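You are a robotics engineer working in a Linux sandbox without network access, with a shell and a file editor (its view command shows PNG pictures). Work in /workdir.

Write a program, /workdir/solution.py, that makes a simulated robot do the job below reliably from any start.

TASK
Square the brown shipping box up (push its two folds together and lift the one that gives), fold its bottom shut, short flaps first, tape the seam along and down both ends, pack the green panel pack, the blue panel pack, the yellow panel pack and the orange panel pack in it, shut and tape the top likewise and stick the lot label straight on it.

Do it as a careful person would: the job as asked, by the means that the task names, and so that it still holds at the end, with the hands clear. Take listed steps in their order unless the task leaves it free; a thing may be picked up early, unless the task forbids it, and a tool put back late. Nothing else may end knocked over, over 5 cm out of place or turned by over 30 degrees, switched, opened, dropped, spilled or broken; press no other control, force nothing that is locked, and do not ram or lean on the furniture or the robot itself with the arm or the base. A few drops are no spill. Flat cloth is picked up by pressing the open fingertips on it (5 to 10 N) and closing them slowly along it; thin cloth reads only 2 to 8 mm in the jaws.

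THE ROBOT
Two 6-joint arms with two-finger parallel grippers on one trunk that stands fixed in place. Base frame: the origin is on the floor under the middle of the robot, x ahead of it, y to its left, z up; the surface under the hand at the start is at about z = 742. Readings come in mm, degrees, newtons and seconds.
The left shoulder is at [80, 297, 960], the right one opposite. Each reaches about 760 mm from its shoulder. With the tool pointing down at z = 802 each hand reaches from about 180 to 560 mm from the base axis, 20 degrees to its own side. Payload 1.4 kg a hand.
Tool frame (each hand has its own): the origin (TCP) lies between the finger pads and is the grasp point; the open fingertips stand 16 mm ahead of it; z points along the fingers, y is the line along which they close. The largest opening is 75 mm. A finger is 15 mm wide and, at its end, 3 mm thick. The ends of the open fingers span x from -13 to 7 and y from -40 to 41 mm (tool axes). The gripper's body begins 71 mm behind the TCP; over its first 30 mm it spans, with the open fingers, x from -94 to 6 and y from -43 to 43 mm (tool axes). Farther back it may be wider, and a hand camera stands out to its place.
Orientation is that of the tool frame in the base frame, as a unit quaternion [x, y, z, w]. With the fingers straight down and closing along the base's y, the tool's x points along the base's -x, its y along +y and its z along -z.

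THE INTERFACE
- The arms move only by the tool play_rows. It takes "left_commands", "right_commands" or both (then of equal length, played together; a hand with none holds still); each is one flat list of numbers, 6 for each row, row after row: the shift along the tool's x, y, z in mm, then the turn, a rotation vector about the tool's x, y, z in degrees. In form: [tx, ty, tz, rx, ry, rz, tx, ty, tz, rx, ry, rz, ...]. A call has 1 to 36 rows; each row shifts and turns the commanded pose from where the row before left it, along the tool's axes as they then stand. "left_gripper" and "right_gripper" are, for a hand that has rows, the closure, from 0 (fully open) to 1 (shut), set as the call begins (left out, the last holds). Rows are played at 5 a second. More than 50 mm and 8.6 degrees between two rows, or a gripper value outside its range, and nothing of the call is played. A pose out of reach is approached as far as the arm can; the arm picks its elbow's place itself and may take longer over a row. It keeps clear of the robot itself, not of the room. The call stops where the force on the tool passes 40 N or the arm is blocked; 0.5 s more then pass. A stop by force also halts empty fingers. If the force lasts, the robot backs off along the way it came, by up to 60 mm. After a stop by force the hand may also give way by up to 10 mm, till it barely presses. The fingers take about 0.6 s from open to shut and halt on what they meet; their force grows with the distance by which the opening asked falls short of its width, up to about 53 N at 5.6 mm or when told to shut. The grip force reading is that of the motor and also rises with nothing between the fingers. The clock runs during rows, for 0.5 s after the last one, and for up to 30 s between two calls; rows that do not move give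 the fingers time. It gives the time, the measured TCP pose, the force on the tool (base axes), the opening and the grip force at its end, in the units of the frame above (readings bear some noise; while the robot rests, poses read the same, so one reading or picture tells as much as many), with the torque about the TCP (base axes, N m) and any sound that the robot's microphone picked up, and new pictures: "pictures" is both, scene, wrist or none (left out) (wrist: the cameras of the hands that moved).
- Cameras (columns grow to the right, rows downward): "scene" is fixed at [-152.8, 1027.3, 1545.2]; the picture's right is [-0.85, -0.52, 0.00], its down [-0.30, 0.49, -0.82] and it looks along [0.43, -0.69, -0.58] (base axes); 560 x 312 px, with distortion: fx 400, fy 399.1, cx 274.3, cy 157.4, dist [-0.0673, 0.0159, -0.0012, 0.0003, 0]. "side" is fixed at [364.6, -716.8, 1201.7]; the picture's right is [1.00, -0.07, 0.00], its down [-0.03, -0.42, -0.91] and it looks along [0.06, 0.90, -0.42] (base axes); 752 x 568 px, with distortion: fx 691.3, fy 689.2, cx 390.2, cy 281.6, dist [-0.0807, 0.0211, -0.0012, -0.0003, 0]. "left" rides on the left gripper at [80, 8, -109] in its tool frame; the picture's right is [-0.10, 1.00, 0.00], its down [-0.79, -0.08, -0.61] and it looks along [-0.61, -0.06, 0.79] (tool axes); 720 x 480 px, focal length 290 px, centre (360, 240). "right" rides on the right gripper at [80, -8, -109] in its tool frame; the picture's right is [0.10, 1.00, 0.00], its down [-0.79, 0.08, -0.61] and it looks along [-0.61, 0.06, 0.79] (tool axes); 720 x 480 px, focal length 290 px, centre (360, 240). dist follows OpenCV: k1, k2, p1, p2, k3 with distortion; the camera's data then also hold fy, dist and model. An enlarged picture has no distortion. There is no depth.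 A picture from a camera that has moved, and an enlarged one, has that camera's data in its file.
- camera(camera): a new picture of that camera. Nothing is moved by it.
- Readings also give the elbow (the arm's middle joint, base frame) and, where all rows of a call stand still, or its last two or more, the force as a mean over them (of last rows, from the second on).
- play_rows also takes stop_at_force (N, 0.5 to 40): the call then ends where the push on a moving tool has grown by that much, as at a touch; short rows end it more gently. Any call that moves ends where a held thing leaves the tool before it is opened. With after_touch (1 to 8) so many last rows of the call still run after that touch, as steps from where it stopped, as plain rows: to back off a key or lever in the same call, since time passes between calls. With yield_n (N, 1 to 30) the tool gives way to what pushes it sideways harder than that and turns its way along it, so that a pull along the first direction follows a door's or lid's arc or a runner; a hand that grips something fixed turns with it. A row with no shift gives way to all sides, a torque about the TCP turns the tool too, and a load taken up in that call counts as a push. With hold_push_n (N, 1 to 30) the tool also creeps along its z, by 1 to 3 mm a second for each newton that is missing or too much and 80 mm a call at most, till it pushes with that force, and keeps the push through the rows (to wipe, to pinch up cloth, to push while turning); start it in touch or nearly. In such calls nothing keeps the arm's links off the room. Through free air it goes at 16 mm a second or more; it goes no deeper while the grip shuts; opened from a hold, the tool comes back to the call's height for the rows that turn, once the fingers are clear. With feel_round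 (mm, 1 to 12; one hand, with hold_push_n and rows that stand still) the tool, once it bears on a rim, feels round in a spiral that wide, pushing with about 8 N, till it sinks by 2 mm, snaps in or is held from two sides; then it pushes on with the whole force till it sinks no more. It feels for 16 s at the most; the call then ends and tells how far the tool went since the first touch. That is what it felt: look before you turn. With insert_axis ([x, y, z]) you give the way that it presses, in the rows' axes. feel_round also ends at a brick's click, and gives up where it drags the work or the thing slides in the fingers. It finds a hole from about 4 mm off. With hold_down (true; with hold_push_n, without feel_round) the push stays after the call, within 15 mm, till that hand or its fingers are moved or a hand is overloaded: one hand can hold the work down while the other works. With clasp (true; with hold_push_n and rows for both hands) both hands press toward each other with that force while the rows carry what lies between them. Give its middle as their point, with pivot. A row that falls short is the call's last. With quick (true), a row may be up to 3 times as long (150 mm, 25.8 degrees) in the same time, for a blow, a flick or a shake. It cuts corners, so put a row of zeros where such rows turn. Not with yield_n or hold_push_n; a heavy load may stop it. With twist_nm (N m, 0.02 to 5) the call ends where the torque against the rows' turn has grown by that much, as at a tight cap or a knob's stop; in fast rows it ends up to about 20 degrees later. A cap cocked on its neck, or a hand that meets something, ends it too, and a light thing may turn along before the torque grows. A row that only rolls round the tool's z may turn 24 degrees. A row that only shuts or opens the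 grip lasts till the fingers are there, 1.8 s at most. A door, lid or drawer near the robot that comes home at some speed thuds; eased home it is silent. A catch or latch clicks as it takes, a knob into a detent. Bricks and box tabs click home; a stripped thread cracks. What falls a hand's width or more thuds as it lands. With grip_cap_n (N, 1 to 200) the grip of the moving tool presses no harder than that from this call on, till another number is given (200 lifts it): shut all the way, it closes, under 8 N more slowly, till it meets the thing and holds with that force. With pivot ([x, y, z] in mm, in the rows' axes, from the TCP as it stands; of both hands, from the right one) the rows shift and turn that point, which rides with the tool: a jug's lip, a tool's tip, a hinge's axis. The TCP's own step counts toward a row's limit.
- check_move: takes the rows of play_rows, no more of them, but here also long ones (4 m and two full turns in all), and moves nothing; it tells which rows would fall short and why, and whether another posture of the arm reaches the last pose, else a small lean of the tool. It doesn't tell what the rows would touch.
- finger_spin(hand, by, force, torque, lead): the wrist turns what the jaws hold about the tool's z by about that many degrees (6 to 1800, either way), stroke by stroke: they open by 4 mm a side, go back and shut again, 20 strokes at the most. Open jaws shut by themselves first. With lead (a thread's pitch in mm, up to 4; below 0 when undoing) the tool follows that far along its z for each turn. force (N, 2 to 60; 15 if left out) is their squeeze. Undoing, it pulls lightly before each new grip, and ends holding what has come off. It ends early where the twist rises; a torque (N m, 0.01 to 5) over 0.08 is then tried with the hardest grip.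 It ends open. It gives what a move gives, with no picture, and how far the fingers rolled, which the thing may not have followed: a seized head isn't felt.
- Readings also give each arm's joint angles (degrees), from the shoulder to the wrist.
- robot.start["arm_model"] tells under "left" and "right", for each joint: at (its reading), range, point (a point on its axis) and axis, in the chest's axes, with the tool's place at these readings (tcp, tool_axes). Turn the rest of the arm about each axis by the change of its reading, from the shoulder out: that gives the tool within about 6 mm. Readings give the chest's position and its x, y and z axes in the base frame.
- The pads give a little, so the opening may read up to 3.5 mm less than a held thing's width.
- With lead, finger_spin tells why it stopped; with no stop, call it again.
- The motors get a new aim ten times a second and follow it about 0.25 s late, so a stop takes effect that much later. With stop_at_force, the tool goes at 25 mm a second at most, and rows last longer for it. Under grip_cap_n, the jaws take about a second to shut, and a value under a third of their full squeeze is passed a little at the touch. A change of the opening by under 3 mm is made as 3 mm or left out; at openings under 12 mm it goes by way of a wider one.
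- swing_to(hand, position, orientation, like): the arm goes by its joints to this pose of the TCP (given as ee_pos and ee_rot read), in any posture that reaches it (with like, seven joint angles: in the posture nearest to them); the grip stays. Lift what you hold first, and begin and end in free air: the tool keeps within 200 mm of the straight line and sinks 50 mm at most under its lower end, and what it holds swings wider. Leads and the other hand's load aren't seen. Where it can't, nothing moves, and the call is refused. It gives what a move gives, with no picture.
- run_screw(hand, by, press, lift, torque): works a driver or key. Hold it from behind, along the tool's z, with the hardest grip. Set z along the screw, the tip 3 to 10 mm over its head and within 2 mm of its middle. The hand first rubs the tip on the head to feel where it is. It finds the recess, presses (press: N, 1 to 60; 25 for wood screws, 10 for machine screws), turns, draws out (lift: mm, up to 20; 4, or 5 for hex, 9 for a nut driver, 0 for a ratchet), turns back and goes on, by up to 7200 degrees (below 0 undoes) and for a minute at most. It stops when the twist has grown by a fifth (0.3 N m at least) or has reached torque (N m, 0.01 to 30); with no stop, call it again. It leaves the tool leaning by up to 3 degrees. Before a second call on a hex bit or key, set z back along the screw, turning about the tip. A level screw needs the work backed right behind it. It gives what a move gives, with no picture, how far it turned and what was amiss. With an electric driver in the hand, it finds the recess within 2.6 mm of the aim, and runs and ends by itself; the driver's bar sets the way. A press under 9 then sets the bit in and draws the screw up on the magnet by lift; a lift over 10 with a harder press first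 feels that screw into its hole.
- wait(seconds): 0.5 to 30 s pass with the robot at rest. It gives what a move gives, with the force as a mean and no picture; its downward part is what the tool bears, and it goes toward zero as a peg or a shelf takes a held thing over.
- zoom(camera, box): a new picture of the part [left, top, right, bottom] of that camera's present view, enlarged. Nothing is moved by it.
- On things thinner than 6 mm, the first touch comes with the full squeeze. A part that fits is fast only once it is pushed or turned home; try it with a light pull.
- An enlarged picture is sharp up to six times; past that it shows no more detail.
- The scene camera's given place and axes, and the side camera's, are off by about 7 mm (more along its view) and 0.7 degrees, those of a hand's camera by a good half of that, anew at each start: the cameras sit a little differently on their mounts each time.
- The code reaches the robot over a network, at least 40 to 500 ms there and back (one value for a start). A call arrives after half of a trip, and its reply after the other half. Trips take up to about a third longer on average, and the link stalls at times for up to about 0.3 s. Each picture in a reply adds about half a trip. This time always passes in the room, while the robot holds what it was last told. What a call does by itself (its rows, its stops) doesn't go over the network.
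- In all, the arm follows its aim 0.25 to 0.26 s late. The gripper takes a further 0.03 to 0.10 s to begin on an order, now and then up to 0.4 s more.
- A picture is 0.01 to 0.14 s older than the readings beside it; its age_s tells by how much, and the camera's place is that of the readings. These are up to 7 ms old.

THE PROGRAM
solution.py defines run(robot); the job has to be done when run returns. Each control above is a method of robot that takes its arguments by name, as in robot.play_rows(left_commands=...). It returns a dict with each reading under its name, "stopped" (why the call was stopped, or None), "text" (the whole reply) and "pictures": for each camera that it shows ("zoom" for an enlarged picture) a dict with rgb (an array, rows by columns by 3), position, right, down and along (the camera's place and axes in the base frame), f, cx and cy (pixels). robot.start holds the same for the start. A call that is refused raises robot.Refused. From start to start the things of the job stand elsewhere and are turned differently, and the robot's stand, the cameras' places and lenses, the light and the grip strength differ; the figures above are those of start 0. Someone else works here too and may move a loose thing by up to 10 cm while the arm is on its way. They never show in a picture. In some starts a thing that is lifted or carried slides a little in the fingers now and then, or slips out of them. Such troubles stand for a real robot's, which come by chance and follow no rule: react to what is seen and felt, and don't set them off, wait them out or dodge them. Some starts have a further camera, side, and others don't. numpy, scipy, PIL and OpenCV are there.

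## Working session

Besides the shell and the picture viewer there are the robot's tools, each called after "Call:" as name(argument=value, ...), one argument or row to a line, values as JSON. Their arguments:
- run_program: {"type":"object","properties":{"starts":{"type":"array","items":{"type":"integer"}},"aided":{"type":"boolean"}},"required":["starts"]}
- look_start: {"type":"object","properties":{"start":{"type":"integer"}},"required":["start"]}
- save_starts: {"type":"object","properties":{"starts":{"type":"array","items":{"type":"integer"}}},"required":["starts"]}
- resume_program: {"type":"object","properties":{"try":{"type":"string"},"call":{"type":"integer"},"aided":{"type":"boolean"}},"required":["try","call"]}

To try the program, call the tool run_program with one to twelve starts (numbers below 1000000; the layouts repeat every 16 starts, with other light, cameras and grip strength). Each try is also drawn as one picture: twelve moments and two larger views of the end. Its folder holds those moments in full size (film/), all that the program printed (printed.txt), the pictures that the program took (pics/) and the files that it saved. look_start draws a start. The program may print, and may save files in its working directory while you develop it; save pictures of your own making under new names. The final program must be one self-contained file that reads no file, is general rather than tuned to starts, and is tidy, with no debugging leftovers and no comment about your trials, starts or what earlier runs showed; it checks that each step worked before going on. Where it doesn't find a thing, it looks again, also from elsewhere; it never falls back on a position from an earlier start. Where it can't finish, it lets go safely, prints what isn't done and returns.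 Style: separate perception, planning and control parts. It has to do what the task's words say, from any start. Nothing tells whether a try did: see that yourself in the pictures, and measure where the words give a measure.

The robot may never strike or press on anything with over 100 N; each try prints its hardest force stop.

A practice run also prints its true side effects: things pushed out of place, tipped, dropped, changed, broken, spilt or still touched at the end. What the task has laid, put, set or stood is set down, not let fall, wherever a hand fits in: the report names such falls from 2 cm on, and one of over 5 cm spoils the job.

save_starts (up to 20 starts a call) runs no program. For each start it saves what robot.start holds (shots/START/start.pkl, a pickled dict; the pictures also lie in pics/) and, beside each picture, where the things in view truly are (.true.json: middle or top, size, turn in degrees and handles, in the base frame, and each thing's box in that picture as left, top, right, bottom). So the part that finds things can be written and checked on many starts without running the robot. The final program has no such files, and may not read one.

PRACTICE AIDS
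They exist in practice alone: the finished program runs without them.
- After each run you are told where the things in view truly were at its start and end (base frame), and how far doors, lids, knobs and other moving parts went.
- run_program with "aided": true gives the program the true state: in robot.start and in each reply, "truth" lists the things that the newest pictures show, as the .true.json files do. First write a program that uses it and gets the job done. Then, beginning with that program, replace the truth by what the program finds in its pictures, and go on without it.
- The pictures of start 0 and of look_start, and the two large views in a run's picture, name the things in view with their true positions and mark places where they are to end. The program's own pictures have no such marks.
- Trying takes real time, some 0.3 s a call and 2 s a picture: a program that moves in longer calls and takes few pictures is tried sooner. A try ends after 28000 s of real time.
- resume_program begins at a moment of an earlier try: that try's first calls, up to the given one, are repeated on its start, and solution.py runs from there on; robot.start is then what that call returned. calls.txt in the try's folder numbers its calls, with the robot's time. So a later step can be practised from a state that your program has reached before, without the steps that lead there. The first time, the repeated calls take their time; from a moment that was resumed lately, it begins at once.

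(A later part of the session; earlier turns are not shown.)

```bash
cd /workdir && cat src/10_geometry.py src/20_arm.py src/25_things.py src/55_strokes.py
```

```text
import itertools
import re
from functools import cached_property, lru_cache, partial

import cv2
import numpy as np
from scipy.ndimage import map_coordinates
from scipy.spatial.distance import cdist
from scipy.spatial.transform import Rotation

# ======================================================================================
# Geometry (mm and degrees, base frame)
# ======================================================================================

EX, EY, EZ = np.eye(3)
HANDS = ('left', 'right')
SIDE = {'left': 1, 'right': -1}
OTHER = {'left': 'right', 'right': 'left'}
TABLE_Z = 740.0
MAT_Z = 742.0


class Failure(Exception):
    """A step cannot be completed."""


class Setback(Failure):
    """A step went wrong in a way that another attempt may mend."""


def vec(*values):
    return np.array(values, float)


def unit(v):
    v = np.asarray(v, float)
    return v / np.linalg.norm(v)


def cosd(a):
    return np.cos(np.radians(a))


def sind(a):
    return np.sin(np.radians(a))


def wrap(angle, period=360.0):
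    return (angle + period / 2) % period - period / 2


def heading(v):
    return float(np.degrees(np.arctan2(v[1], v[0])))


def level(angle):
    """Horizontal unit vector with this heading."""
    return vec(cosd(angle), sind(angle), 0)


def skew(v):
    """Cross-product matrix of one vector or of many."""
    v = np.asarray(v, float)
    m = np.zeros(v.shape + (3,))
    m[..., 0, 1], m[..., 0, 2], m[..., 1, 2] = -v[..., 2], v[..., 1], -v[..., 0]
    return m - np.swapaxes(m, -1, -2)


def from_rotvec(v):
    return cv2.Rodrigues(np.radians(np.asarray(v, float)))[0]


def to_rotvec(R):
    return np.degrees(cv2.Rodrigues(np.ascontiguousarray(R))[0].ravel())


def turn(axis, angle):
    return from_rotvec(unit(axis) * angle)


def axes(z, x):
    """Rotation with this z axis and an x axis as near to x as can be."""
    z = unit(z)
    x = unit(np.asarray(x, float) - z * (z @ x))
    return np.column_stack([x, np.cross(z, x), z])


DOWN = axes(-EZ, -EX)


class Pose:
    """A rigid frame; `a @ b` composes frames or maps points."""

    def __init__(self, p=(0, 0, 0), R=np.eye(3)):
        self.p, self.R = np.array(p, float), np.array(R, float)

    def __matmul__(self, other):
        if isinstance(other, Pose):
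            return Pose(self.p + self.R @ other.p, self.R @ other.R)
        return np.asarray(other, float) @ self.R.T + self.p

    @property
    def yaw(self):
        return heading(self.R[:, 0])

    def inv(self):
        return Pose(-self.R.T @ self.p, self.R.T)

    def moved(self, shift):
        return Pose(self.p + shift, self.R)

    def turned(self, axis, angle, about):
        R = turn(axis, angle)
        return Pose(about + R @ (self.p - about), R @ self.R)

    def blend(self, other, part):
        return Pose(self.p + (other.p - self.p) * part, self.R @ from_rotvec(to_rotvec(self.R.T @ other.R) * part))

    def gap(self, other):
        """Distance and angle to another frame."""
        return np.linalg.norm(other.p - self.p), np.linalg.norm(to_rotvec(self.R.T @ other.R))


def flat_pose(centre, yaw):
    return Pose(centre, turn(EZ, yaw))


def at_height(pose, z):
    return Pose((pose.p[0], pose.p[1], z), pose.R)


# ======================================================================================
# Arm kinematics
# ======================================================================================

JOINT_RANGE = np.array([[-148, 173], [-88, 118], [2, 166], [-88, 88], [2, 178], [-118, 118]], float)
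JOINT_FLEX = vec(0, .05, .03, .4, .6, .2)       # degrees per N m
JOINT_GIVE = vec(.716, .716, .716, 5.73, 5.73, 5.73)       # degrees per N m by which a motor trails its command
JOINT_PLAY = vec(0, 0, 0, .1, .1, .06)          # degrees, taken up by gravity
UPPER_ARM, FOREARM, WRIST_LINK, HAND_LENGTH, HAND_OFFSET = 264.0, np.hypot(60, 245), 74.1, 166.25, 44.0
WIDEST = 75.0
CAMERA_MOUNT = {
    'left': Pose((81.2, 9.15, -110.05), axes((-.6092, -.059, .7908), (-.0967, .9953, 0))),
    'right': Pose((80.1, -7.85, -109.2), axes((-.6091, .0602, .7908), (.098, .9952, 0)))}


def outward(hand, point):
    """The level direction from a hand's shoulder to a point."""
    return unit((point - vec(60, 300 * SIDE[hand], 0)) * (1, 1, 0))


class Arm:
    """One arm: its nominal kinematics, and how far the real one departs from its readings."""

    def __init__(self, hand):
        self.hand, s = hand, SIDE[hand]
        self.side = s
        self.points = np.array([[60, 300 * s, 919.1], [80, 300 * s, 960], [80, 300 * s, 1224], [20, 300 * s, 1469],
                                [-19.5, 300 * s, 1543.1], [20, 264.8 * s, 1543.1]])
        self.axes = np.array([[0, 0, -s], [0, 1, 0], [0, 1, 0], [0, 1, 0], [-s, 0, 0], [0, 1, 0]], float)
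        self.zero_tool = Pose((64, 133.8 * s, 1543.1), axes((0, -s, 0), EX))
        self.errors = np.zeros(15)      # joint offsets (6), base shift (3), camera shift (3), camera turn (3)
        self.grey = vec(55, 55, 55)     # how its camera shows its own grey gripper

    def chain(self, q):
        """Nominal tool pose, and a point on and the direction of each joint's axis."""
        R, t, points, directions = np.eye(3), np.zeros(3), [], []
        for point, axis, angle in zip(self.points, self.axes, q):
            points.append(R @ point + t)
            directions.append(R @ axis)
            R = R @ from_rotvec(axis * angle)
            t = points[-1] - R @ point
        return Pose(t, R) @ self.zero_tool, np.array(points), np.array(directions)

    def forward(self, q):
        return self.chain(q)[0]

    def inverse(self, pose):
        """Nominal joint angles (elbow up) and the arm's spare length; below 0 is out of reach."""
        s = self.side
        wrist = pose.p - HAND_OFFSET * pose.R[:, 0] - HAND_LENGTH * pose.R[:, 2] - vec(60, 300 * s, 960)
        azimuth = heading(wrist)
        x, _, z = (turn(EZ, -azimuth) @ pose.R).T
        pitch = np.degrees(np.arctan2(z[0], z[2]))
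        pitch += 360 * (pitch < -70)
        out = np.hypot(wrist[0], wrist[1]) - 20 - WRIST_LINK * sind(pitch)
        up = wrist[2] - WRIST_LINK * cosd(pitch)
        span = np.hypot(out, up)
        bend = np.arccos(np.clip((span ** 2 - UPPER_ARM ** 2 - FOREARM ** 2) / (2 * UPPER_ARM * FOREARM), -1, 1))
        shoulder = np.degrees(np.arctan2(out, up) - np.arctan2(FOREARM * np.sin(bend), UPPER_ARM + FOREARM * np.cos(bend)))
        elbow = np.degrees(bend + np.arctan2(60, 245))
        x0 = vec(cosd(pitch), 0, -sind(pitch))
        q = vec(-s * azimuth, shoulder, elbow, pitch - shoulder - elbow, np.degrees(np.arccos(np.clip(-s * z[1], -1, 1))),
                -s * np.degrees(np.arctan2(np.cross(x0, x) @ z, x0 @ x)))
        return q, UPPER_ARM + FOREARM - span

    def bend(self, q):
        """True minus read joint angles: offsets, and flex and play under the arm's own weight."""
        tool, points, directions = self.chain(q)
        wrist = tool @ (-HAND_OFFSET, 0, -HAND_LENGTH)
        centres = np.array([points[0], (points[1] + points[2]) / 2, (points[2] + points[3]) / 2, (points[3] + wrist) / 2,
                            wrist, tool @ (-36, 0, -91)])
        weights = vec(0, 12.2, 8.3, 4.5, 3.4, 4.9)
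        lever = np.cumsum((weights[:, None] * centres)[::-1], 0)[::-1] - np.cumsum(weights[::-1])[::-1, None] * points
        torque = (lever[:, 0] * directions[:, 1] - lever[:, 1] * directions[:, 0]) / 1000
        return self.errors[:6] + JOINT_FLEX * torque + JOINT_PLAY * np.tanh(torque / .03)

    def torques(self, q, forces):
        """Joint torques from outside forces, each given as (point in the tool frame, force)."""
        tool, points, directions = self.chain(q)
        return sum(((np.cross(tool @ at - points, force) * directions).sum(1) / 1000 for at, force in forces), np.zeros(6))

    def correction(self, q, torques=0):
        """The motion that takes anything read on the hand at these angles to its true place."""
        return self.forward(q + self.bend(q) + JOINT_FLEX * torques).moved(self.errors[6:9]) @ self.forward(q).inv()

    def mount(self):
        nominal = CAMERA_MOUNT[self.hand]
        return Pose(nominal.p + self.errors[9:12], from_rotvec(self.errors[12:15]) @ nominal.R)

    def angles_for(self, pose, forces=()):
        """The angles to ask for so that the tool truly has this pose under these forces, and their margin to the limits."""
        true, spare = self.inverse(pose.moved(-self.errors[6:9]))
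        q = true - self.bend(true)
        if forces:
            q = q - (JOINT_FLEX + JOINT_GIVE) * self.torques(true, forces)
        return q, min((q - JOINT_RANGE[:, 0]).min(), (JOINT_RANGE[:, 1] - q).min(), spare / 2)

    def pose_at(self, q, forces=()):
        """Where the tool truly comes to rest when these angles are asked for."""
        true = q
        for _ in range(3):
            true = q + self.bend(true) + (JOINT_FLEX + JOINT_GIVE) * self.torques(true, forces)
        return self.forward(true).moved(self.errors[6:9])


# ======================================================================================
# The things of the job
# ======================================================================================

# The flat or lying box has its frame on the mat under the middle of the lower long wall, the standing box in the
# middle of its upper rim; x runs along the long walls to the robot's right.
HALF_LENGTH, HALF_WIDTH, WALL, FLAP, BOARD = 113.0, 78.0, 101.0, 76.0, 3.5
LONG_WALL, SHORT_WALL, HALF_SLEEVE = 220.0, 150.0, WALL / 2 + FLAP
SHORT_HINGE, LONG_HINGE = 111.5, 76.5
UPRIGHT_RIM, UPTURNED_RIM = MAT_Z + WALL + 1, MAT_Z + WALL + FLAP
PACK_COLOURS = ('green', 'blue', 'yellow', 'orange')
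PACK_SIZES = ((82, 46, 40), (82, 40, 46), (46, 40, 82))      # as it lies, fallen on its side, standing on end
LABEL_SIZE, LABEL_Z = (60, 90, 0), 815.0      # the label's y runs from its free end into the feeder
GUN_Z = 769.0       # the gun's frame lies in the middle of its handle, with x toward its nose
GUN_HUB, GUN_ROLLER = vec(130, 27, 0), vec(231, -32, 0)
CARD_LEAN, CARD_WIDTH, CARD_HEIGHT = 31.0, 440.0, 330.0


def cuboid(size, centre=(0, 0, 0)):
    return np.array(list(itertools.product((-.5, .5), repeat=3))) * size + centre


def disc(radius, centre):
    return np.array([radius * level(a) for a in range(0, 360, 20)]) + centre


class Block:
    """A box-shaped obstacle."""

    def __init__(self, pose, size, centre=(0, 0, 0)):
        self.pose, self.half = pose @ Pose(centre), np.asarray(size, float) / 2

    def corners(self):
        return self.pose @ cuboid(2 * self.half)


class Shape:
    """How a thing looks: `layers(*joints)` gives its convex parts, as arrays of corners, for each colour."""

    def __init__(self, layers, joints=(), spreads=()):
        self.layers = layers if callable(layers) else partial(dict, layers)
        self.joints, self.spreads = np.array(joints, float), np.array(spreads, float)


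def sleeve_layers(angle):
    wall = cuboid((LONG_WALL + BOARD * sind(angle), 2 * HALF_SLEEVE, BOARD), (0, 0, BOARD / 2))
    return {'card': [np.vstack([wall, wall + SHORT_WALL * vec(cosd(angle), 0, sind(angle)) + EZ * BOARD])]}


def box_layers(depth, shear, *flaps):
    """The standing box with this shear and these angles of its left, right, near and far flaps."""
    parts = [cuboid((LONG_WALL + BOARD, SHORT_WALL + 2 * BOARD, depth), (0, 0, -depth / 2))]
    for inward, angle in zip((EX, -EX, EY, -EY), flaps):
        width, hinge = (SHORT_WALL, -inward * LONG_WALL / 2 - EZ * 4) if inward[0] else (LONG_WALL, -inward * LONG_HINGE)
        frame = Pose(hinge, axes(EZ * cosd(angle) + inward * sind(angle), np.cross(EZ, inward)))
        parts.append(frame @ cuboid((width - 6, BOARD, FLAP), (0, 0, FLAP / 2)))
    return {'card': [part + np.outer(part[:, 1], (sind(shear), cosd(shear) - 1, 0)) for part in parts]}


class Thing:
    """A loose thing: how it looks and lies, its bulk as blocks and as spheres in its own frame, and where it is."""

    def __init__(self, name, shape, z, yaws, bulk, spheres=None, weight=0, centre=(0, 0, 0)):
        self.name, self.shape, self.z, self.yaws, self.bulk = name, shape, z, yaws, bulk
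        self.spheres, self.weight, self.centre = spheres, weight, centre
        self.pose, self.origin, self.joints = None, None, shape.joints

    def blocks(self, pose=None):
        return [Block(pose or self.pose, size, centre) for size, centre in self.bulk]


def placed_spheres(pose, spheres):
    return np.column_stack([pose @ spheres[:, :3], spheres[:, 3]])


def sleeve(angle=2.0, spread=0):
    """The box lying on a long wall, its end walls raised by this angle."""
    lean, height = SHORT_WALL * cosd(angle), SHORT_WALL * sind(angle) + 2 * BOARD
    bulk = [((LONG_WALL + abs(lean) + 2 * BOARD, 2 * HALF_SLEEVE, height), (lean / 2, 0, height / 2))]
    return Thing('box', Shape(sleeve_layers, [angle], [spread]), MAT_Z, range(-135, -44, 5), bulk)


def standing_box(rim, short=0, long=0, spread=25):
    """The box standing with its upper rim at this height and its upper flaps folded in by these angles."""
    depth, above = rim - MAT_Z, FLAP * cosd(min(short, long)) + 1
    shape = Shape(partial(box_layers, depth), [0, short, short, long, long], [3] + [spread] * 4)
    bulk = [((2 * HALF_LENGTH, 2 * HALF_WIDTH, depth + above), (0, 0, (above - depth) / 2))]
    return Thing('box', shape, rim, range(-160, 20, 6), bulk)


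def pack(colour, size=PACK_SIZES[0]):
    """A pack about the middle of its top; the green one stands out from the table by that face alone."""
    length, width, height = size
    layers = {colour: [cuboid((length, width, 0)) if colour == 'green' else cuboid(size, (0, 0, -height / 2))]}
    if size == PACK_SIZES[0]:
        layers['white'] = [cuboid((73, 19, 0))]
    centres = np.vstack([cuboid(vec(*size) - 22), cuboid((0, width - 22, height - 22))[:4]]) - EZ * height / 2
    return Thing(colour, Shape(layers), TABLE_Z + height, range(0, 180, 10), [(size, (0, 0, -height / 2))],
                 np.column_stack([centres, [14] * 12]), .8, (0, 0, -height / 2))


def tape_gun():
    handle = np.vstack([cuboid((126, 21, 22)), cuboid((119, 14, 30))]) + EX * 5.5
    bulk = [((130, 24, 44), (5, 0, -7)), ((40, 56, 30), (55, 4, -14)), ((108, 108, 58), GUN_HUB), ((62, 70, 56), (214, -10, -1))]
    spheres = ([(x, 0, 0, 18) for x in (-45, -20, 5, 30, 55)] + [(x, y, z, 16) for x, y in ((200, -10), (232, -28)) for z in (-16, 0, 16)]
               + [(*(GUN_HUB + 30 * level(a) + EZ * z), 24) for a in range(0, 360, 60) for z in (-8, 8)])
    return Thing('tape gun', Shape({'red': [handle, disc(36, GUN_HUB + EZ * 24)]}), GUN_Z, range(0, 360, 6), bulk,
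                 np.array(spheres, float), 4.4, (102, 15, -2))


def lot_label():
    """The label, with the feeder that it lies on as part of its bulk."""
    return Thing('lot label', Shape({'white': [cuboid(LABEL_SIZE)]}), LABEL_Z, range(-180, 0, 10),
                 [((122, 120, 75), (0, 38, -38)), ((60, 90, 2), (0, 0, 0))],
                 np.array([(x, y, -4, 17) for x in (-15, 15) for y in (-28, 0, 28)], float))


# ======================================================================================
# Planning: where the fingers go for each piece of work
# ======================================================================================

FINGERTIP, TIP_FRONT, TIP_MIDDLE, TIP_BACK = vec(0, 0, 16), vec(5, 0, 16), vec(-3, 0, 16), vec(-8, 0, 16)
TAPING_YAW = -48.0
CLASP_FORCE = 6.0
CARRY_GRIP, WORK_GRIP = Pose((15, 0, 0), DOWN), Pose((45, 0, 0), turn(EZ, 180) @ DOWN)      # the tool in the gun's frame
TAB_DEPTH = 48.0
PACK_SLOTS = ((-3, 30, 0), (-3, -30, 0), (-16, 30, 1), (-16, -30, 1))       # x, y and layer in the box


class Step:
    """A true tool pose, with the force that a point of the tool is to exert there."""

    def __init__(self, pose, push=(0, 0, 0), at=FINGERTIP):
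        self.pose, self.push, self.at = pose, np.array(push, float), np.array(at, float)

    def blend(self, other, part):
        at = other.at if not self.push.any() else self.at if not other.push.any() else self.at + (other.at - self.at) * part
        return Step(self.pose.blend(other.pose, part), self.push + (other.push - self.push) * part, at)

    def forces(self, load=None):
        """The outside forces on the tool, each as (point in the tool frame, force)."""
        return [(self.at, -self.push)] * bool(self.push.any()) + ([(load.centre, -EZ * load.thing.weight)] if load else [])


def as_step(goal):
    return goal if isinstance(goal, Step) else Step(goal)


class Load:
    """A thing in a hand; `grip` is the tool's pose in the thing's frame."""

    def __init__(self, thing, grip):
        self.thing, self.grip = thing, grip
        self.centre, self.spheres = grip.inv() @ thing.centre, placed_spheres(grip.inv(), thing.spheres)


def lean(toward, angle, x):
    """The tool pointing down, its tip leaning by this angle toward a level direction."""
    return axes(-EZ * cosd(angle) + unit(toward) * sind(angle), x)


def tip_step(frame, point, R, at=FINGERTIP, push=(0, 0, 0)):
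    """A point of the tool at a place, with an attitude and a push, all given in a thing's frame."""
    return Step(frame @ Pose(np.asarray(point, float) - R @ at, R), frame.R @ push, at)


def touch(point, normal, R, force=0, away=0, drag=(0, 0, 0)):
    """The shut fingertips pressing on a surface along its inward normal, or standing off from it."""
    lead = (cuboid((16, 5, 0)) @ (normal @ R)).max()
    return tip_step(Pose(), point - normal * (away + lead), R, TIP_MIDDLE, normal * force + drag)


def attitudes(toward, leans=(50, 35, 20), sways=(0, 20, -20, 35, -35, 50, -50)):
    """Attitudes of a tool that points down and leans toward a level direction."""
    return [axes(-EZ + toward * np.tan(np.radians(a)) + np.cross(EZ, toward) * np.tan(np.radians(b)), turn(EZ, spin) @ -toward)
            for a in leans for b in sways for spin in (0, 45, -45, 90, -90, 135, -135, 180)]


def flat_press(flat, hand, force=0, away=0, drag=(0, 0, 0)):
    """A fingertip on top of the flat box, steep enough to take it along."""
    point = flat @ ((-50, -25, 9) if hand == 'left' else (170, -25, 11))
    return touch(point, -EZ, lean(outward(hand, point), 12, -outward(hand, point)), force, away, drag)


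def dragging_path(flat, goal, hand, force=8):
    """One hand's part in drawing the flat box over the table."""
    way = flat_press(goal, hand).pose.p - flat_press(flat, hand).pose.p
    drag = way / (np.linalg.norm(way) + 10) * force * .45
    return ([flat_press(flat, hand, 0, 40), flat_press(flat, hand), flat_press(flat, hand, force)]
            + [flat_press(flat.blend(goal, part), hand, force, 0, drag) for part in (0, .5, 1)]
            + [flat_press(goal, hand, force), flat_press(goal, hand), flat_press(goal, hand, 0, 40)])


def fold_stop(flat, away=0, height=0):
    """The left fingertip on the mat behind the left fold."""
    return tip_step(flat, (-LONG_WALL / 2 - away, 0, height), turn(EX, 12) @ lean(EX, 45, -EY))


def fold_lift(flat, angle, radius=135, height=3):
    """The right fingertip under the right end wall, which is raised by this angle."""
    point = (LONG_WALL / 2 + radius * cosd(angle), 0, height + radius * sind(angle))
    return tip_step(flat, point, lean(-EX, 25 + min(angle, 90) / 6, -EY))


def squaring_strokes(flat, shift, start=0):
    """Both hands' ways that push the folds together, raise the right one, shift the sleeve and bend it past square."""
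    shifted = flat @ Pose(EX * shift)
    return {
        'ready': {'left': [fold_stop(flat, 15, 22)], 'right': [fold_lift(flat, 0, 162, 22)]},
        'raise': {'left': [fold_stop(flat)],
                  'right': [fold_lift(flat, start, 135, 1)] + [fold_lift(flat, a) for a in np.arange(start + 2.5, 80, 2.5)]},
        'shift': {'left': [fold_stop(shifted, 0, 3)], 'right': [fold_lift(shifted, 80)]},
        'pass': {'right': [fold_lift(shifted, a) for a in np.arange(82.5, 106, 2.5)] + [fold_lift(shifted, 105, 122)]},
        'leave': {'left': [fold_stop(shifted, 25, 13), fold_stop(shifted, 130, 130)]},
        'bend': {'right': [fold_lift(shifted, a, 120) for a in range(108, 151, 3)]},
        'ease': {'right': [fold_lift(shifted, 135, 150)] + [fold_lift(shifted, a, 165) for a in range(130, 104, -5)]
                          + [fold_lift(shifted, 100, 185)]}}


def pitched(angle):
    """The direction across a box that lies this far from straight up, toward its far side."""
    return EY * sind(angle) + EZ * cosd(angle)


def end_clasp(frame, hand, pitch, slant, force=0, away=0):
    """Both open fingertips on an end wall; the frame lies midway between the end walls."""
    inward = SIDE[hand] * EX
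    R = axes(inward * cosd(slant) + pitched(pitch) * sind(slant), pitched(pitch))
    return tip_step(frame, -inward * (HALF_LENGTH + away), R, TIP_BACK, inward * force)


def end_pin(frame, hand, pitch, spin, force=0, away=0):
    """The shut fingertips on an end wall, nearly square to it, so that they hold it by friction."""
    inward = SIDE[hand] * EX
    R = axes(inward * cosd(15) + pitched(pitch) * sind(15), pitched(spin))
    return touch(frame @ (-inward * HALF_LENGTH), frame.R @ inward, frame.R @ R, force, away)


def clasped(at, stations, force=CLASP_FORCE):
    """A hand's way in to an end wall, pressing on it through the stations, and out again."""
    first, last = stations[0], stations[-1]
    return ([at(*first, 0, 22), at(*first, 0, 0), at(*first, force, 0)] + [at(*station, force, 0) for station in stations]
            + [at(*last, force, 0), at(*last, 0, 0), at(*last, 0, 22)])


def rolling_path(tube, spot, hand, pitch):
    """One hand's part in tipping the lying sleeve away from the robot, onto its top flaps at the work spot."""
    def at(angle, lift, force, away):
        middle = at_height(tube.blend(spot, angle / 90), MAT_Z + (HALF_SLEEVE - 1) * sind(angle) + HALF_WIDTH * cosd(angle) + lift)
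        return end_clasp(middle @ Pose(20 * pitched(angle)), hand, pitch + angle, 14, force, away)
    return clasped(at, [(0, 0)] + [(angle, 15) for angle in range(0, 91, 15)] + [(90, 5), (90, 0)])


def flipping_path(box, spot, hand, first_pitch, last_pitch, spin):
    """One hand's part in turning the upturned box over about its long axis, onto the work spot."""
    def at(angle, z, force, away):
        pitch = first_pitch + (last_pitch - first_pitch) * angle / 180
        return end_pin(at_height(box.blend(spot, angle / 180), MAT_Z + z), hand, pitch, spin + .96 * angle, force, away)
    return clasped(at, [(0, 93), (0, 115)] + [(angle, 138) for angle in range(24, 145, 24)] + [(180, 104), (180, 89), (180, 81)])


def sliding_path(box, goal, hand, pitch, spin):
    """One hand's part in shifting the box along the table by its end walls."""
    def at(part, force, away):
        return end_pin(at_height(box.blend(goal, part), MAT_Z + 78), hand, pitch, spin, force, away)
    return clasped(at, [(0,), (.5,), (1,)])


def aligning_path(tube, goal, hand, pitch):
    """One hand's part in shoving and turning the lying sleeve by its end walls."""
    def at(part, force, away):
        return end_clasp(at_height(tube.blend(goal, part), MAT_Z + 95), hand, pitch, 35, force, away)
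    return clasped(at, [(0,), (.5,), (1,)], 3)


def short_flap(box, hand, angle, radius=45, force=0, tilt=None, aside=0):
    """A fingertip on the short flap at its own end of the box, which is folded in by this angle."""
    inward = SIDE[hand] * EX
    normal = inward * cosd(angle) - EZ * sind(angle)
    tilt = np.interp(angle, (0, 90, 130, 165), (55, 35, 22, 10)) if tilt is None else tilt
    point = -inward * SHORT_HINGE + (0, aside, -4) + radius * (EZ * cosd(angle) + inward * sind(angle)) - 2 * normal
    return tip_step(box, point, lean(inward, tilt, -inward), TIP_FRONT, force * normal)


def long_flap(box, hand, angle, radius=58, force=0, aside=0):
    """The left fingertip on the far long flap or the right one on the near flap, which is folded in by this angle."""
    along, inward = SIDE[hand] * EX, -SIDE[hand] * EY
    normal = inward * cosd(angle) - EZ * sind(angle)
    point = -inward * LONG_HINGE - along * aside + radius * (EZ * cosd(angle) + inward * sind(angle)) - normal * (2 + 5 * cosd(angle))
    return tip_step(box, point, lean(along, 52, -along), TIP_FRONT, force * normal)


def wall_push(box, hand, way, ends, R, force=0, away=0):
    """A fingertip beside a corner, on an end wall or a long wall, where it turns the box this way round."""
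    side = SIDE[hand]
    point, normal = ((-HALF_LENGTH, -55 * way, 0), EX) if ends else ((-80, HALF_WIDTH * way, 0), -way * EY)
    return touch(box @ (side * vec(*point) - EZ * 25), box.R @ normal * side, R, force, away)


def seam_hold(box, height=0, force=0):
    """The left fingertips astride the seam, holding both long flaps down."""
    return tip_step(box, (-60, 0, 2 + height), lean(EX, 30, -EX), FINGERTIP, -EZ * force)


def roller_step(box, grip, x, z, swing, push=(0, 0, 0)):
    """The gun nose down over the seam with its roller's axis here, the nose swung ahead by this angle."""
    nose, back = -EZ * cosd(swing) - EX * sind(swing), EX * cosd(swing) - EZ * sind(swing)
    return tip_step(box, (x, 0, z), axes(np.cross(nose, back), nose) @ grip.R, grip.inv() @ GUN_ROLLER, push)


def taping_strokes(box, grip):
    """The gun's way up the right end wall, along the seam, down the left end wall, through the cut and off."""
    at = partial(roller_step, box, grip)
    wall, right, left, down = HALF_LENGTH + 12, (-5.5, 0, 0), (5.5, 0, 0), (0, 0, -6.5)
    return {
        'ready': [at(wall + 25, -TAB_DEPTH, 10)],
        'up': [at(wall, -TAB_DEPTH, 10)] + [at(wall, -TAB_DEPTH, 10, right)] * 3 + [at(wall, -12, 10, right), at(wall, -12, 10)],
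        'over': [at(wall + 1, 10, 10), at(118, 17, 10), at(102, 14, 10)] + [at(102, 14, 10, down)] * 3 + [at(45, 14, 5, down)],
        'along': [at(0, 14, -5, down), at(-30, 14, -12, down), at(-60, 14, -20, down), at(-101, 14, -38, down), at(-101, 14, -38)],
        'down': [at(-118, 16, -44), at(-wall - 3, 6, -48), at(-wall, -12, -48)] + [at(-wall, -12, -48, left)] * 3
                + [at(-wall, -TAB_DEPTH, -48, left)] * 2,
        'cut': [at(-wall, -TAB_DEPTH, -36, (4, 0, 0))] * 2 + [at(-wall, -TAB_DEPTH, -36), at(-wall - 25, 5 - TAB_DEPTH, -36)],
        'off': [at(-wall - 25, 50, -36)]}


def pack_grips(thing, hand, tilts=(0,)):
    """Ways to hold a pack across its width, as tool poses in its frame; a tilt stretches the arm's reach."""
    out = outward(hand, thing.pose.p) @ thing.pose.R
    return [Pose((way * 4, 0, -4), axes(np.clip(out * np.tan(np.radians(tilt)), (-1, -.2, 0), (1, .2, 0)) - EZ, way * EX))
            for tilt in tilts for way in (1, -1)]


def packing_path(box, hand, load, slot, tilt):
    """The tool's way in between the upright flaps and down, leaning toward the box's middle, till the pack stands in its slot."""
    def holding(R, x, y, z):
        corners = (load.grip.inv() @ cuboid(*load.thing.bulk[0])) @ (box.R @ R).T
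        return at_height(Pose(box @ (x, y, 0) - corners.mean(0), box.R @ R), z - corners[:, 2].min())
    (x, y, floor), inward = slot, SIDE[hand] * EX
    upright = axes((x, y, -215), -inward)
    return [holding(lean(inward + EY * .6, tilt, -inward), x / 2, y * .7, box.p[2] + FLAP + 8),
            holding(upright, x, y, box.p[2] - 22), holding(upright, x, y, floor + 8), holding(upright, x, y, floor - 3)]


def label_grip(bearing, tilt, way):
    """The tool in the label's frame, pinching its free end from this bearing."""
    toward = level(90 - bearing)
    z = toward * cosd(tilt) - EZ * sind(tilt)
    return Pose(vec(-.4 * bearing, -34, 0) - z * 8, axes(z, way * np.cross(EZ, toward)))
```

```bash
cd /workdir && cat src/70_control.py src/80_worker.py
```

```text
# ======================================================================================
# Control: moving the hands
# ======================================================================================

ROWS_PER_CALL = 36


class Rig:
    """Moves the hands by their true poses and keeps the latest readings."""

    def __init__(self, robot):
        self.robot, self.reading = robot, robot.start
        self.arms = {hand: Arm(hand) for hand in HANDS}
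        self.aim = {hand: self.read_pose(hand) for hand in HANDS}
        self.last = dict.fromkeys(HANDS)
        self.loads = dict.fromkeys(HANDS)
        self.unsure = dict.fromkeys(HANDS, False)

    def read_pose(self, hand):
        return Pose(self.reading[hand + '_ee_pos'], Rotation.from_quat(self.reading[hand + '_ee_rot']).as_matrix())

    def angles(self, hand):
        return np.array(self.reading[hand + '_joint angles'])[[0, 1, 3, 4, 5, 6]]

    def asked(self, hand):
        return self.arms[hand].inverse(self.aim[hand])[0]

    def opening(self, hand):
        return self.reading[hand + '_width']

    def force(self, hand):
        return np.array(self.reading.get(hand + '_mean force') or self.reading[hand + '_force'])

    def torques(self, hand):
        """Outside torques on the joints, from how far the motors trail their command."""
        return np.clip((self.angles(hand) - self.asked(hand)) / JOINT_GIVE, -3, 3)

    def tool(self, hand):
        """Where the tool truly is."""
        return self.arms[hand].correction(self.angles(hand), self.torques(hand)) @ self.read_pose(hand)

    def weight(self, hand):
        return Step(None).forces(self.loads[hand])

    def target(self, hand):
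        """The true pose that the present command stands for."""
        return self.last[hand].pose if self.last[hand] else self.arms[hand].pose_at(self.asked(hand), self.weight(hand))

    def angles_for(self, hand, goal):
        step = as_step(goal)
        return self.arms[hand].angles_for(step.pose, step.forces(self.loads[hand]))

    def look(self, *hands):
        """New pictures from these hands' cameras, once they have come to rest."""
        self.play({hand: [self.aim[hand]] for hand in hands}, pictures='wrist')
        return [View(self.reading['pictures'][hand], self.arms[hand], self.angles(hand), self.opening(hand), self.torques(hand),
                     Body(self.arms[OTHER[hand]], self.opening(OTHER[hand])).spheres(self.angles(OTHER[hand]))) for hand in hands]

    def play(self, commands, openings=None, **options):
        """Plays commanded poses, one a row; tells whether a touch that was asked for ended them."""
        count = max(map(len, commands.values()))
        commands = {hand: poses + poses[-1:] * (count - len(poses)) for hand, poses in commands.items()}
        for first in range(0, count, ROWS_PER_CALL):
            parts = {hand: [self.aim[hand]] + poses[first:first + ROWS_PER_CALL] for hand, poses in commands.items()}
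            arguments = {hand + '_gripper': 1 - float(mm) / WIDEST for hand, mm in (openings or {}).items() if mm is not None}
            for hand, poses in parts.items():
                steps = [a.inv() @ b for a, b in zip(poses, poses[1:])]
                arguments[hand + '_commands'] = [float(x) for step in steps for x in (*step.p, *to_rotvec(step.R))]
            self.reading = self.robot.play_rows(**arguments, **options)
            self.aim.update({hand: poses[-1] for hand, poses in parts.items()})
            short = [hand for hand in parts if self.reading['stopped'] or hand + ' hand out of reach' in self.reading['text']]
            for hand in short:
                self.aim[hand], self.last[hand], self.unsure[hand] = self.aim_after_stop(hand, parts[hand]), None, True
            if short and self.reading['stopped'] and 'stop_at_force' in options:
                return True
            if short:
                raise Setback('the %s hand stopped short (%s)' % (short[0], self.reading['stopped'] or 'out of reach'))
        return False

    def aim_after_stop(self, hand, poses):
        """A touch leaves the command on the rows' line, as far along as the tool got; other stops leave it at the tool."""
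        if not self.reading['stopped']:
            arm, q = self.arms[hand], self.angles(hand)
            return arm.forward(q - JOINT_GIVE * arm.torques(q, self.weight(hand)))
        if 'now the measured one' in self.reading['stopped']:
            return self.read_pose(hand)
        named = re.search(r'row (\d+)', self.reading['stopped'])
        last = min(int(named.group(1)), len(poses) - 1) if named else len(poses) - 1
        first = max(last - 3, 0) if named else 0
        line = [poses[i].blend(poses[i + 1], part) for i in range(first, last) for part in np.linspace(0, 1, 11)]
        now = self.read_pose(hand)
        return min(line[::-1] or poses[:1], key=lambda pose: np.hypot(*(pose.gap(now) * vec(1, 3))))

    def resync(self, hand):
        """In free air: makes the robot's commanded pose the known one again."""
        aim = self.aim[hand]
        self.reading = self.robot.swing_to(hand=hand, position=aim.p.tolist(), orientation=Rotation.from_matrix(aim.R).as_quat().tolist(),
                                           like=list(self.reading[hand + '_joint angles']))
        self.unsure[hand] = False

    def follow(self, paths, openings=None, step=30, spin=6, rest=0, **options):
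        """Leads the hands through their waypoints together, `step` mm and `spin` degrees a row at most."""
        at = {hand: self.last[hand] or Step(self.target(hand)) for hand in paths}
        drift = {hand: self.asked(hand) - self.angles_for(hand, at[hand])[0] for hand in paths}
        commands = {hand: [] for hand in paths}
        for i in range(max(map(len, paths.values()))):
            to = {hand: as_step(path[min(i, len(path) - 1)]) for hand, path in paths.items()}
            count = 1
            for hand in paths:
                now, then = (commands[hand] or [self.aim[hand]])[-1], self.arms[hand].forward(self.angles_for(hand, to[hand])[0])
                count = max(count, int(np.ceil(np.max(now.gap(then) / vec(step, spin)))))
            for hand in paths:
                for part in np.arange(1, count + 1) / count:
                    q = self.angles_for(hand, at[hand].blend(to[hand], part))[0] + drift[hand] * (1 - part) * (i == 0)
                    commands[hand].append(self.arms[hand].forward(q))
            at = to
        self.last.update(at)
        return self.play({hand: poses + poses[-1:] * rest for hand, poses in commands.items()}, openings, **options)

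    def move(self, hand, *waypoints, **options):
        return self.follow({hand: waypoints}, **options)

    def shift(self, hand, by, **options):
        return self.move(hand, self.target(hand).moved(by), **options)

    def grip(self, hand, opening, rows=3, **options):
        self.play({hand: [self.aim[hand]] * rows}, {hand: opening}, **options)

    def overshoot(self, hand):
        """How far the pressing point of the tool lies beyond its intended place, along its push."""
        step = self.last[hand]
        return (self.tool(hand) @ step.at - step.pose @ step.at) @ unit(step.push)

    def sweep(self, routes, openings=None, pace=1.0):
        """Leads the arms by their joints through lists of joint angles."""
        commands = {}
        for hand, route in routes.items():
            if self.unsure[hand]:
                self.resync(hand)
            arm = self.arms[hand]
            commands[hand], at, self.last[hand] = [], self.asked(hand), None
            for q in route:
                probe = [arm.forward(at + (q - at) * part) for part in np.linspace(0, 1, 21)]
                count = int(np.ceil(max(1, 20 * np.max([a.gap(b) / vec(42, 8) / pace for a, b in zip(probe, probe[1:])]))))
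                commands[hand] += [arm.forward(at + (q - at) * (k + 1) / count) for k in range(count)]
                commands[hand] += commands[hand][-1:] * (q is not route[-1])
                at = q
        self.play(commands, openings)

    def body(self, hand, opening=0):
        return Body(self.arms[hand], max(self.opening(hand), opening), self.loads[hand] and self.loads[hand].spheres)

    def spheres(self, hand):
        return self.body(hand).spheres(self.angles(hand))

    def travel(self, hand, goal, blocks, opening=None):
        """Takes a hand through free air to a pose, clear of the blocks and of the other arm."""
        arm, pose = self.arms[hand], as_step(goal).pose
        route = find_route(self.body(hand, opening or 0), Space(blocks, self.spheres(OTHER[hand])),
                           arm.angles_for(self.target(hand))[0], arm.angles_for(pose)[0])
        route = [q - JOINT_GIVE * arm.torques(q, self.weight(hand)) for q in route[:-1]] + [self.angles_for(hand, pose)[0]]
        self.sweep({hand: route}, {hand: opening}, .7 if self.loads[hand] else 1)
        if self.tool(hand).gap(pose)[0] > 25:
            raise Setback('something holds the %s arm back' % hand)

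    def settle(self, hand, tolerance=1.0):
        """Nudges a resting hand until it is truly where it was sent."""
        goal = self.target(hand)
        for _ in range(2):
            tool, target = self.tool(hand), self.target(hand)
            if not tolerance < np.max(tool.gap(goal) / vec(1, .7)) < 10:
                break
            self.move(hand, Pose(target.p + goal.p - tool.p, goal.R @ tool.R.T @ target.R))


# ======================================================================================
# Control: looking, picking up and setting down
# ======================================================================================

ATTEMPTS = 3


def moved_much(before, after, distance=10, angle=6):
    return (before.gap(after) > vec(distance, angle)).any()


class Worker:
    """The robot's basic skills."""

    def __init__(self, robot):
        self.rig, self.scene = Rig(robot), Scene()
        self.plan = Planner(self.rig.arms, self.scene)

    def persist(self, action, *arguments):
        """Does something, backing off and starting anew after each setback."""
        for attempt in range(ATTEMPTS, 0, -1):
            try:
                return action(*arguments)
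            except Setback as setback:
                if attempt == 1:
                    raise
                print('Trying again: %s.' % setback)
                self.back_off()

    def back_off(self):
        """Takes the hands off whatever they touch, and forgets what has slipped out of them."""
        rig = self.rig
        for hand in HANDS:
            if rig.loads[hand] and rig.loads[hand].thing.weight and rig.opening(hand) < 12:
                rig.loads[hand] = None
        paths = {}
        for hand in HANDS:
            tool = rig.tool(hand)
            ways = [tool.moved(EZ * up - tool.R[:, 2] * back) for up, back in ((15, 35), (35, 10), (0, 35), (0, 15), (0, 0))]
            motions = [Motion(hand, [way], rig.opening(hand), rig.loads[hand]) for way in ways]
            paths[hand] = [tool] + self.plan.choose(motions, self.plan.space(spheres=rig.spheres(OTHER[hand])))[0].steps
        rig.follow(paths, step=10)

    def go(self, hand, goal, opening=None, *without):
        """Takes a hand to a pose; the other hand first makes way if it has to."""
        rig, other = self.rig, OTHER[hand]
        there = self.plan.swept([Motion(hand, [goal], WIDEST, rig.loads[hand])])
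        pressing = rig.last[other] and rig.last[other].push.any()
        if not pressing and not rig.loads[other] and apart(there, rig.spheres(other)) < 5:
            rig.travel(other, self.rest_pose(other), self.scene.blocks())
        rig.travel(hand, goal, self.scene.blocks(*without), opening)

    def rest_pose(self, hand):
        return self.rig.arms[hand].forward(vec(*SURVEY_POSTURES[0]))

    def perform(self, motions, step=10):
        """Brings both hands to the box and leads them through their motions together."""
        for motion in motions:
            self.go(motion.hand, motion.steps[0], motion.opening)
        self.rig.follow({motion.hand: motion.steps[1:] for motion in motions}, step=step)

    # ---- looking

    def look_around(self, aside=0):
        """Views of the whole table from both hands."""
        rig, views = self.rig, []
        for posture in np.array(SURVEY_POSTURES, float) - (aside, 0, 0, 0, 0, aside):
            for hand in HANDS:
                pose = rig.arms[hand].forward(posture)
                space = self.plan.space(spheres=rig.spheres(OTHER[hand]))
                if not rig.loads[hand] and self.plan.rate(Motion(hand, [pose], WIDEST), space=space) > -30 \
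                        and space.clearance(rig.body(hand, WIDEST), posture) > 10:
                    rig.travel(hand, rig.arms[hand].pose_at(posture), self.scene.blocks(), WIDEST)
                    views += rig.look(hand)
        return views

    def note(self, name, views):
        """Updates a thing's place from these views; gives the thing if they show it."""
        found = recognise(self.scene[name], views) if views else None
        if not found:
            return None
        thing, sighting = found
        thing.joints = sighting.joints
        return self.scene.put(thing, at_height(sighting.pose, thing.z))

    def find(self, name, views=()):
        """Finds a thing in these views, or else by looking around from several places."""
        thing = self.note(name, views) or self.note(name, self.look_around()) or self.note(name, self.look_around(25))
        if not thing:
            raise Failure('the %s is not to be seen' % name)
        return thing

    def watch_box(self, bearings=(-60, 60)):
        """Views of the box from each free hand."""
        middle = self.scene['box'].blocks()[0].pose.p
        hands = [hand for hand in HANDS if not self.rig.loads[hand]]
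        for hand in hands:
            space = self.plan.space(spheres=self.rig.spheres(OTHER[hand]))
            self.go(hand, self.plan.viewpoint(hand, middle, bearings[HANDS.index(hand)], space), WIDEST)
        return self.rig.look(*hands)

    def see_box(self, form=None, pose=None):
        """Looks at the box, which is expected to have this form and pose."""
        self.scene.put(form or self.scene['box'], pose or self.scene['box'].pose)
        return self.find('box', self.watch_box())

    # ---- picking up and setting down

    def take(self, hand, name, choose_grip, opening, force):
        """Grips a thing where a last look from above finds it, and lifts it."""
        rig = self.rig
        thing = self.scene[name] if self.scene[name].pose else self.find(name)
        for _ in range(ATTEMPTS + 1):
            grip, expected = choose_grip(thing), thing.pose
            above = [(expected @ grip).moved(EZ * height) for height in (HOVER, 55)]
            above = self.plan.choose([Motion(hand, [pose]) for pose in above], None)[0].steps[0].pose
            self.go(hand, above, opening)
            thing = self.find(name, rig.look(hand))
            if not moved_much(expected, thing.pose) and not moved_much(above, rig.target(hand)):
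                break
        else:
            raise Setback('the %s does not stay put' % name)
        tool = thing.pose @ grip
        rig.move(hand, tool.moved(EZ * 40), tool, step=12)
        rig.settle(hand)
        rig.grip(hand, 0, 5, grip_cap_n=force)
        if abs(rig.opening(hand) - thing.bulk[0][0][1] + 1) > 6 or rig.tool(hand).gap(tool)[0] > 10:
            rig.grip(hand, opening, grip_cap_n=200)
            rig.move(hand, above)
            raise Setback('the grip on the %s missed' % name)
        rig.loads[hand], thing.pose, thing.origin = Load(thing, grip), None, thing.origin or thing.pose
        rig.move(hand, tool.moved(EZ * 55), step=9)

    def check_load(self, hand):
        """Sees how the held thing lies between the fingers."""
        rig, load = self.rig, self.rig.loads[hand]
        view, = rig.look(hand)
        sighting = fit_shape(load.thing.shape, [view], view.tool @ load.grip.inv(), IN_FINGERS)
        if sighting.sound():
            rig.loads[hand] = Load(load.thing, sighting.pose.inv() @ view.tool)
        return rig.loads[hand]

    def release(self, hand, opening):
        self.rig.last[hand], self.rig.loads[hand] = Step(self.rig.target(hand)), None
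        self.rig.shift(hand, 0 * EZ)
        self.rig.grip(hand, opening, grip_cap_n=200)

    def set_down(self, hand, place, opening):
        """Sets the held thing down on the table, and sees that it lies there."""
        rig, thing = self.rig, self.rig.loads[hand].thing
        self.go(hand, (place @ rig.loads[hand].grip).moved(EZ * 55))
        tool = place @ self.check_load(hand).grip
        rig.move(hand, tool.moved(EZ * 40), tool.moved(EZ * 8), step=10)
        rig.move(hand, tool.moved(-EZ), step=4)
        self.release(hand, opening)
        self.scene.put(thing, place)
        rig.move(hand, tool.moved(EZ * 55), step=15)
        return self.find(thing.name, rig.look(hand))
```

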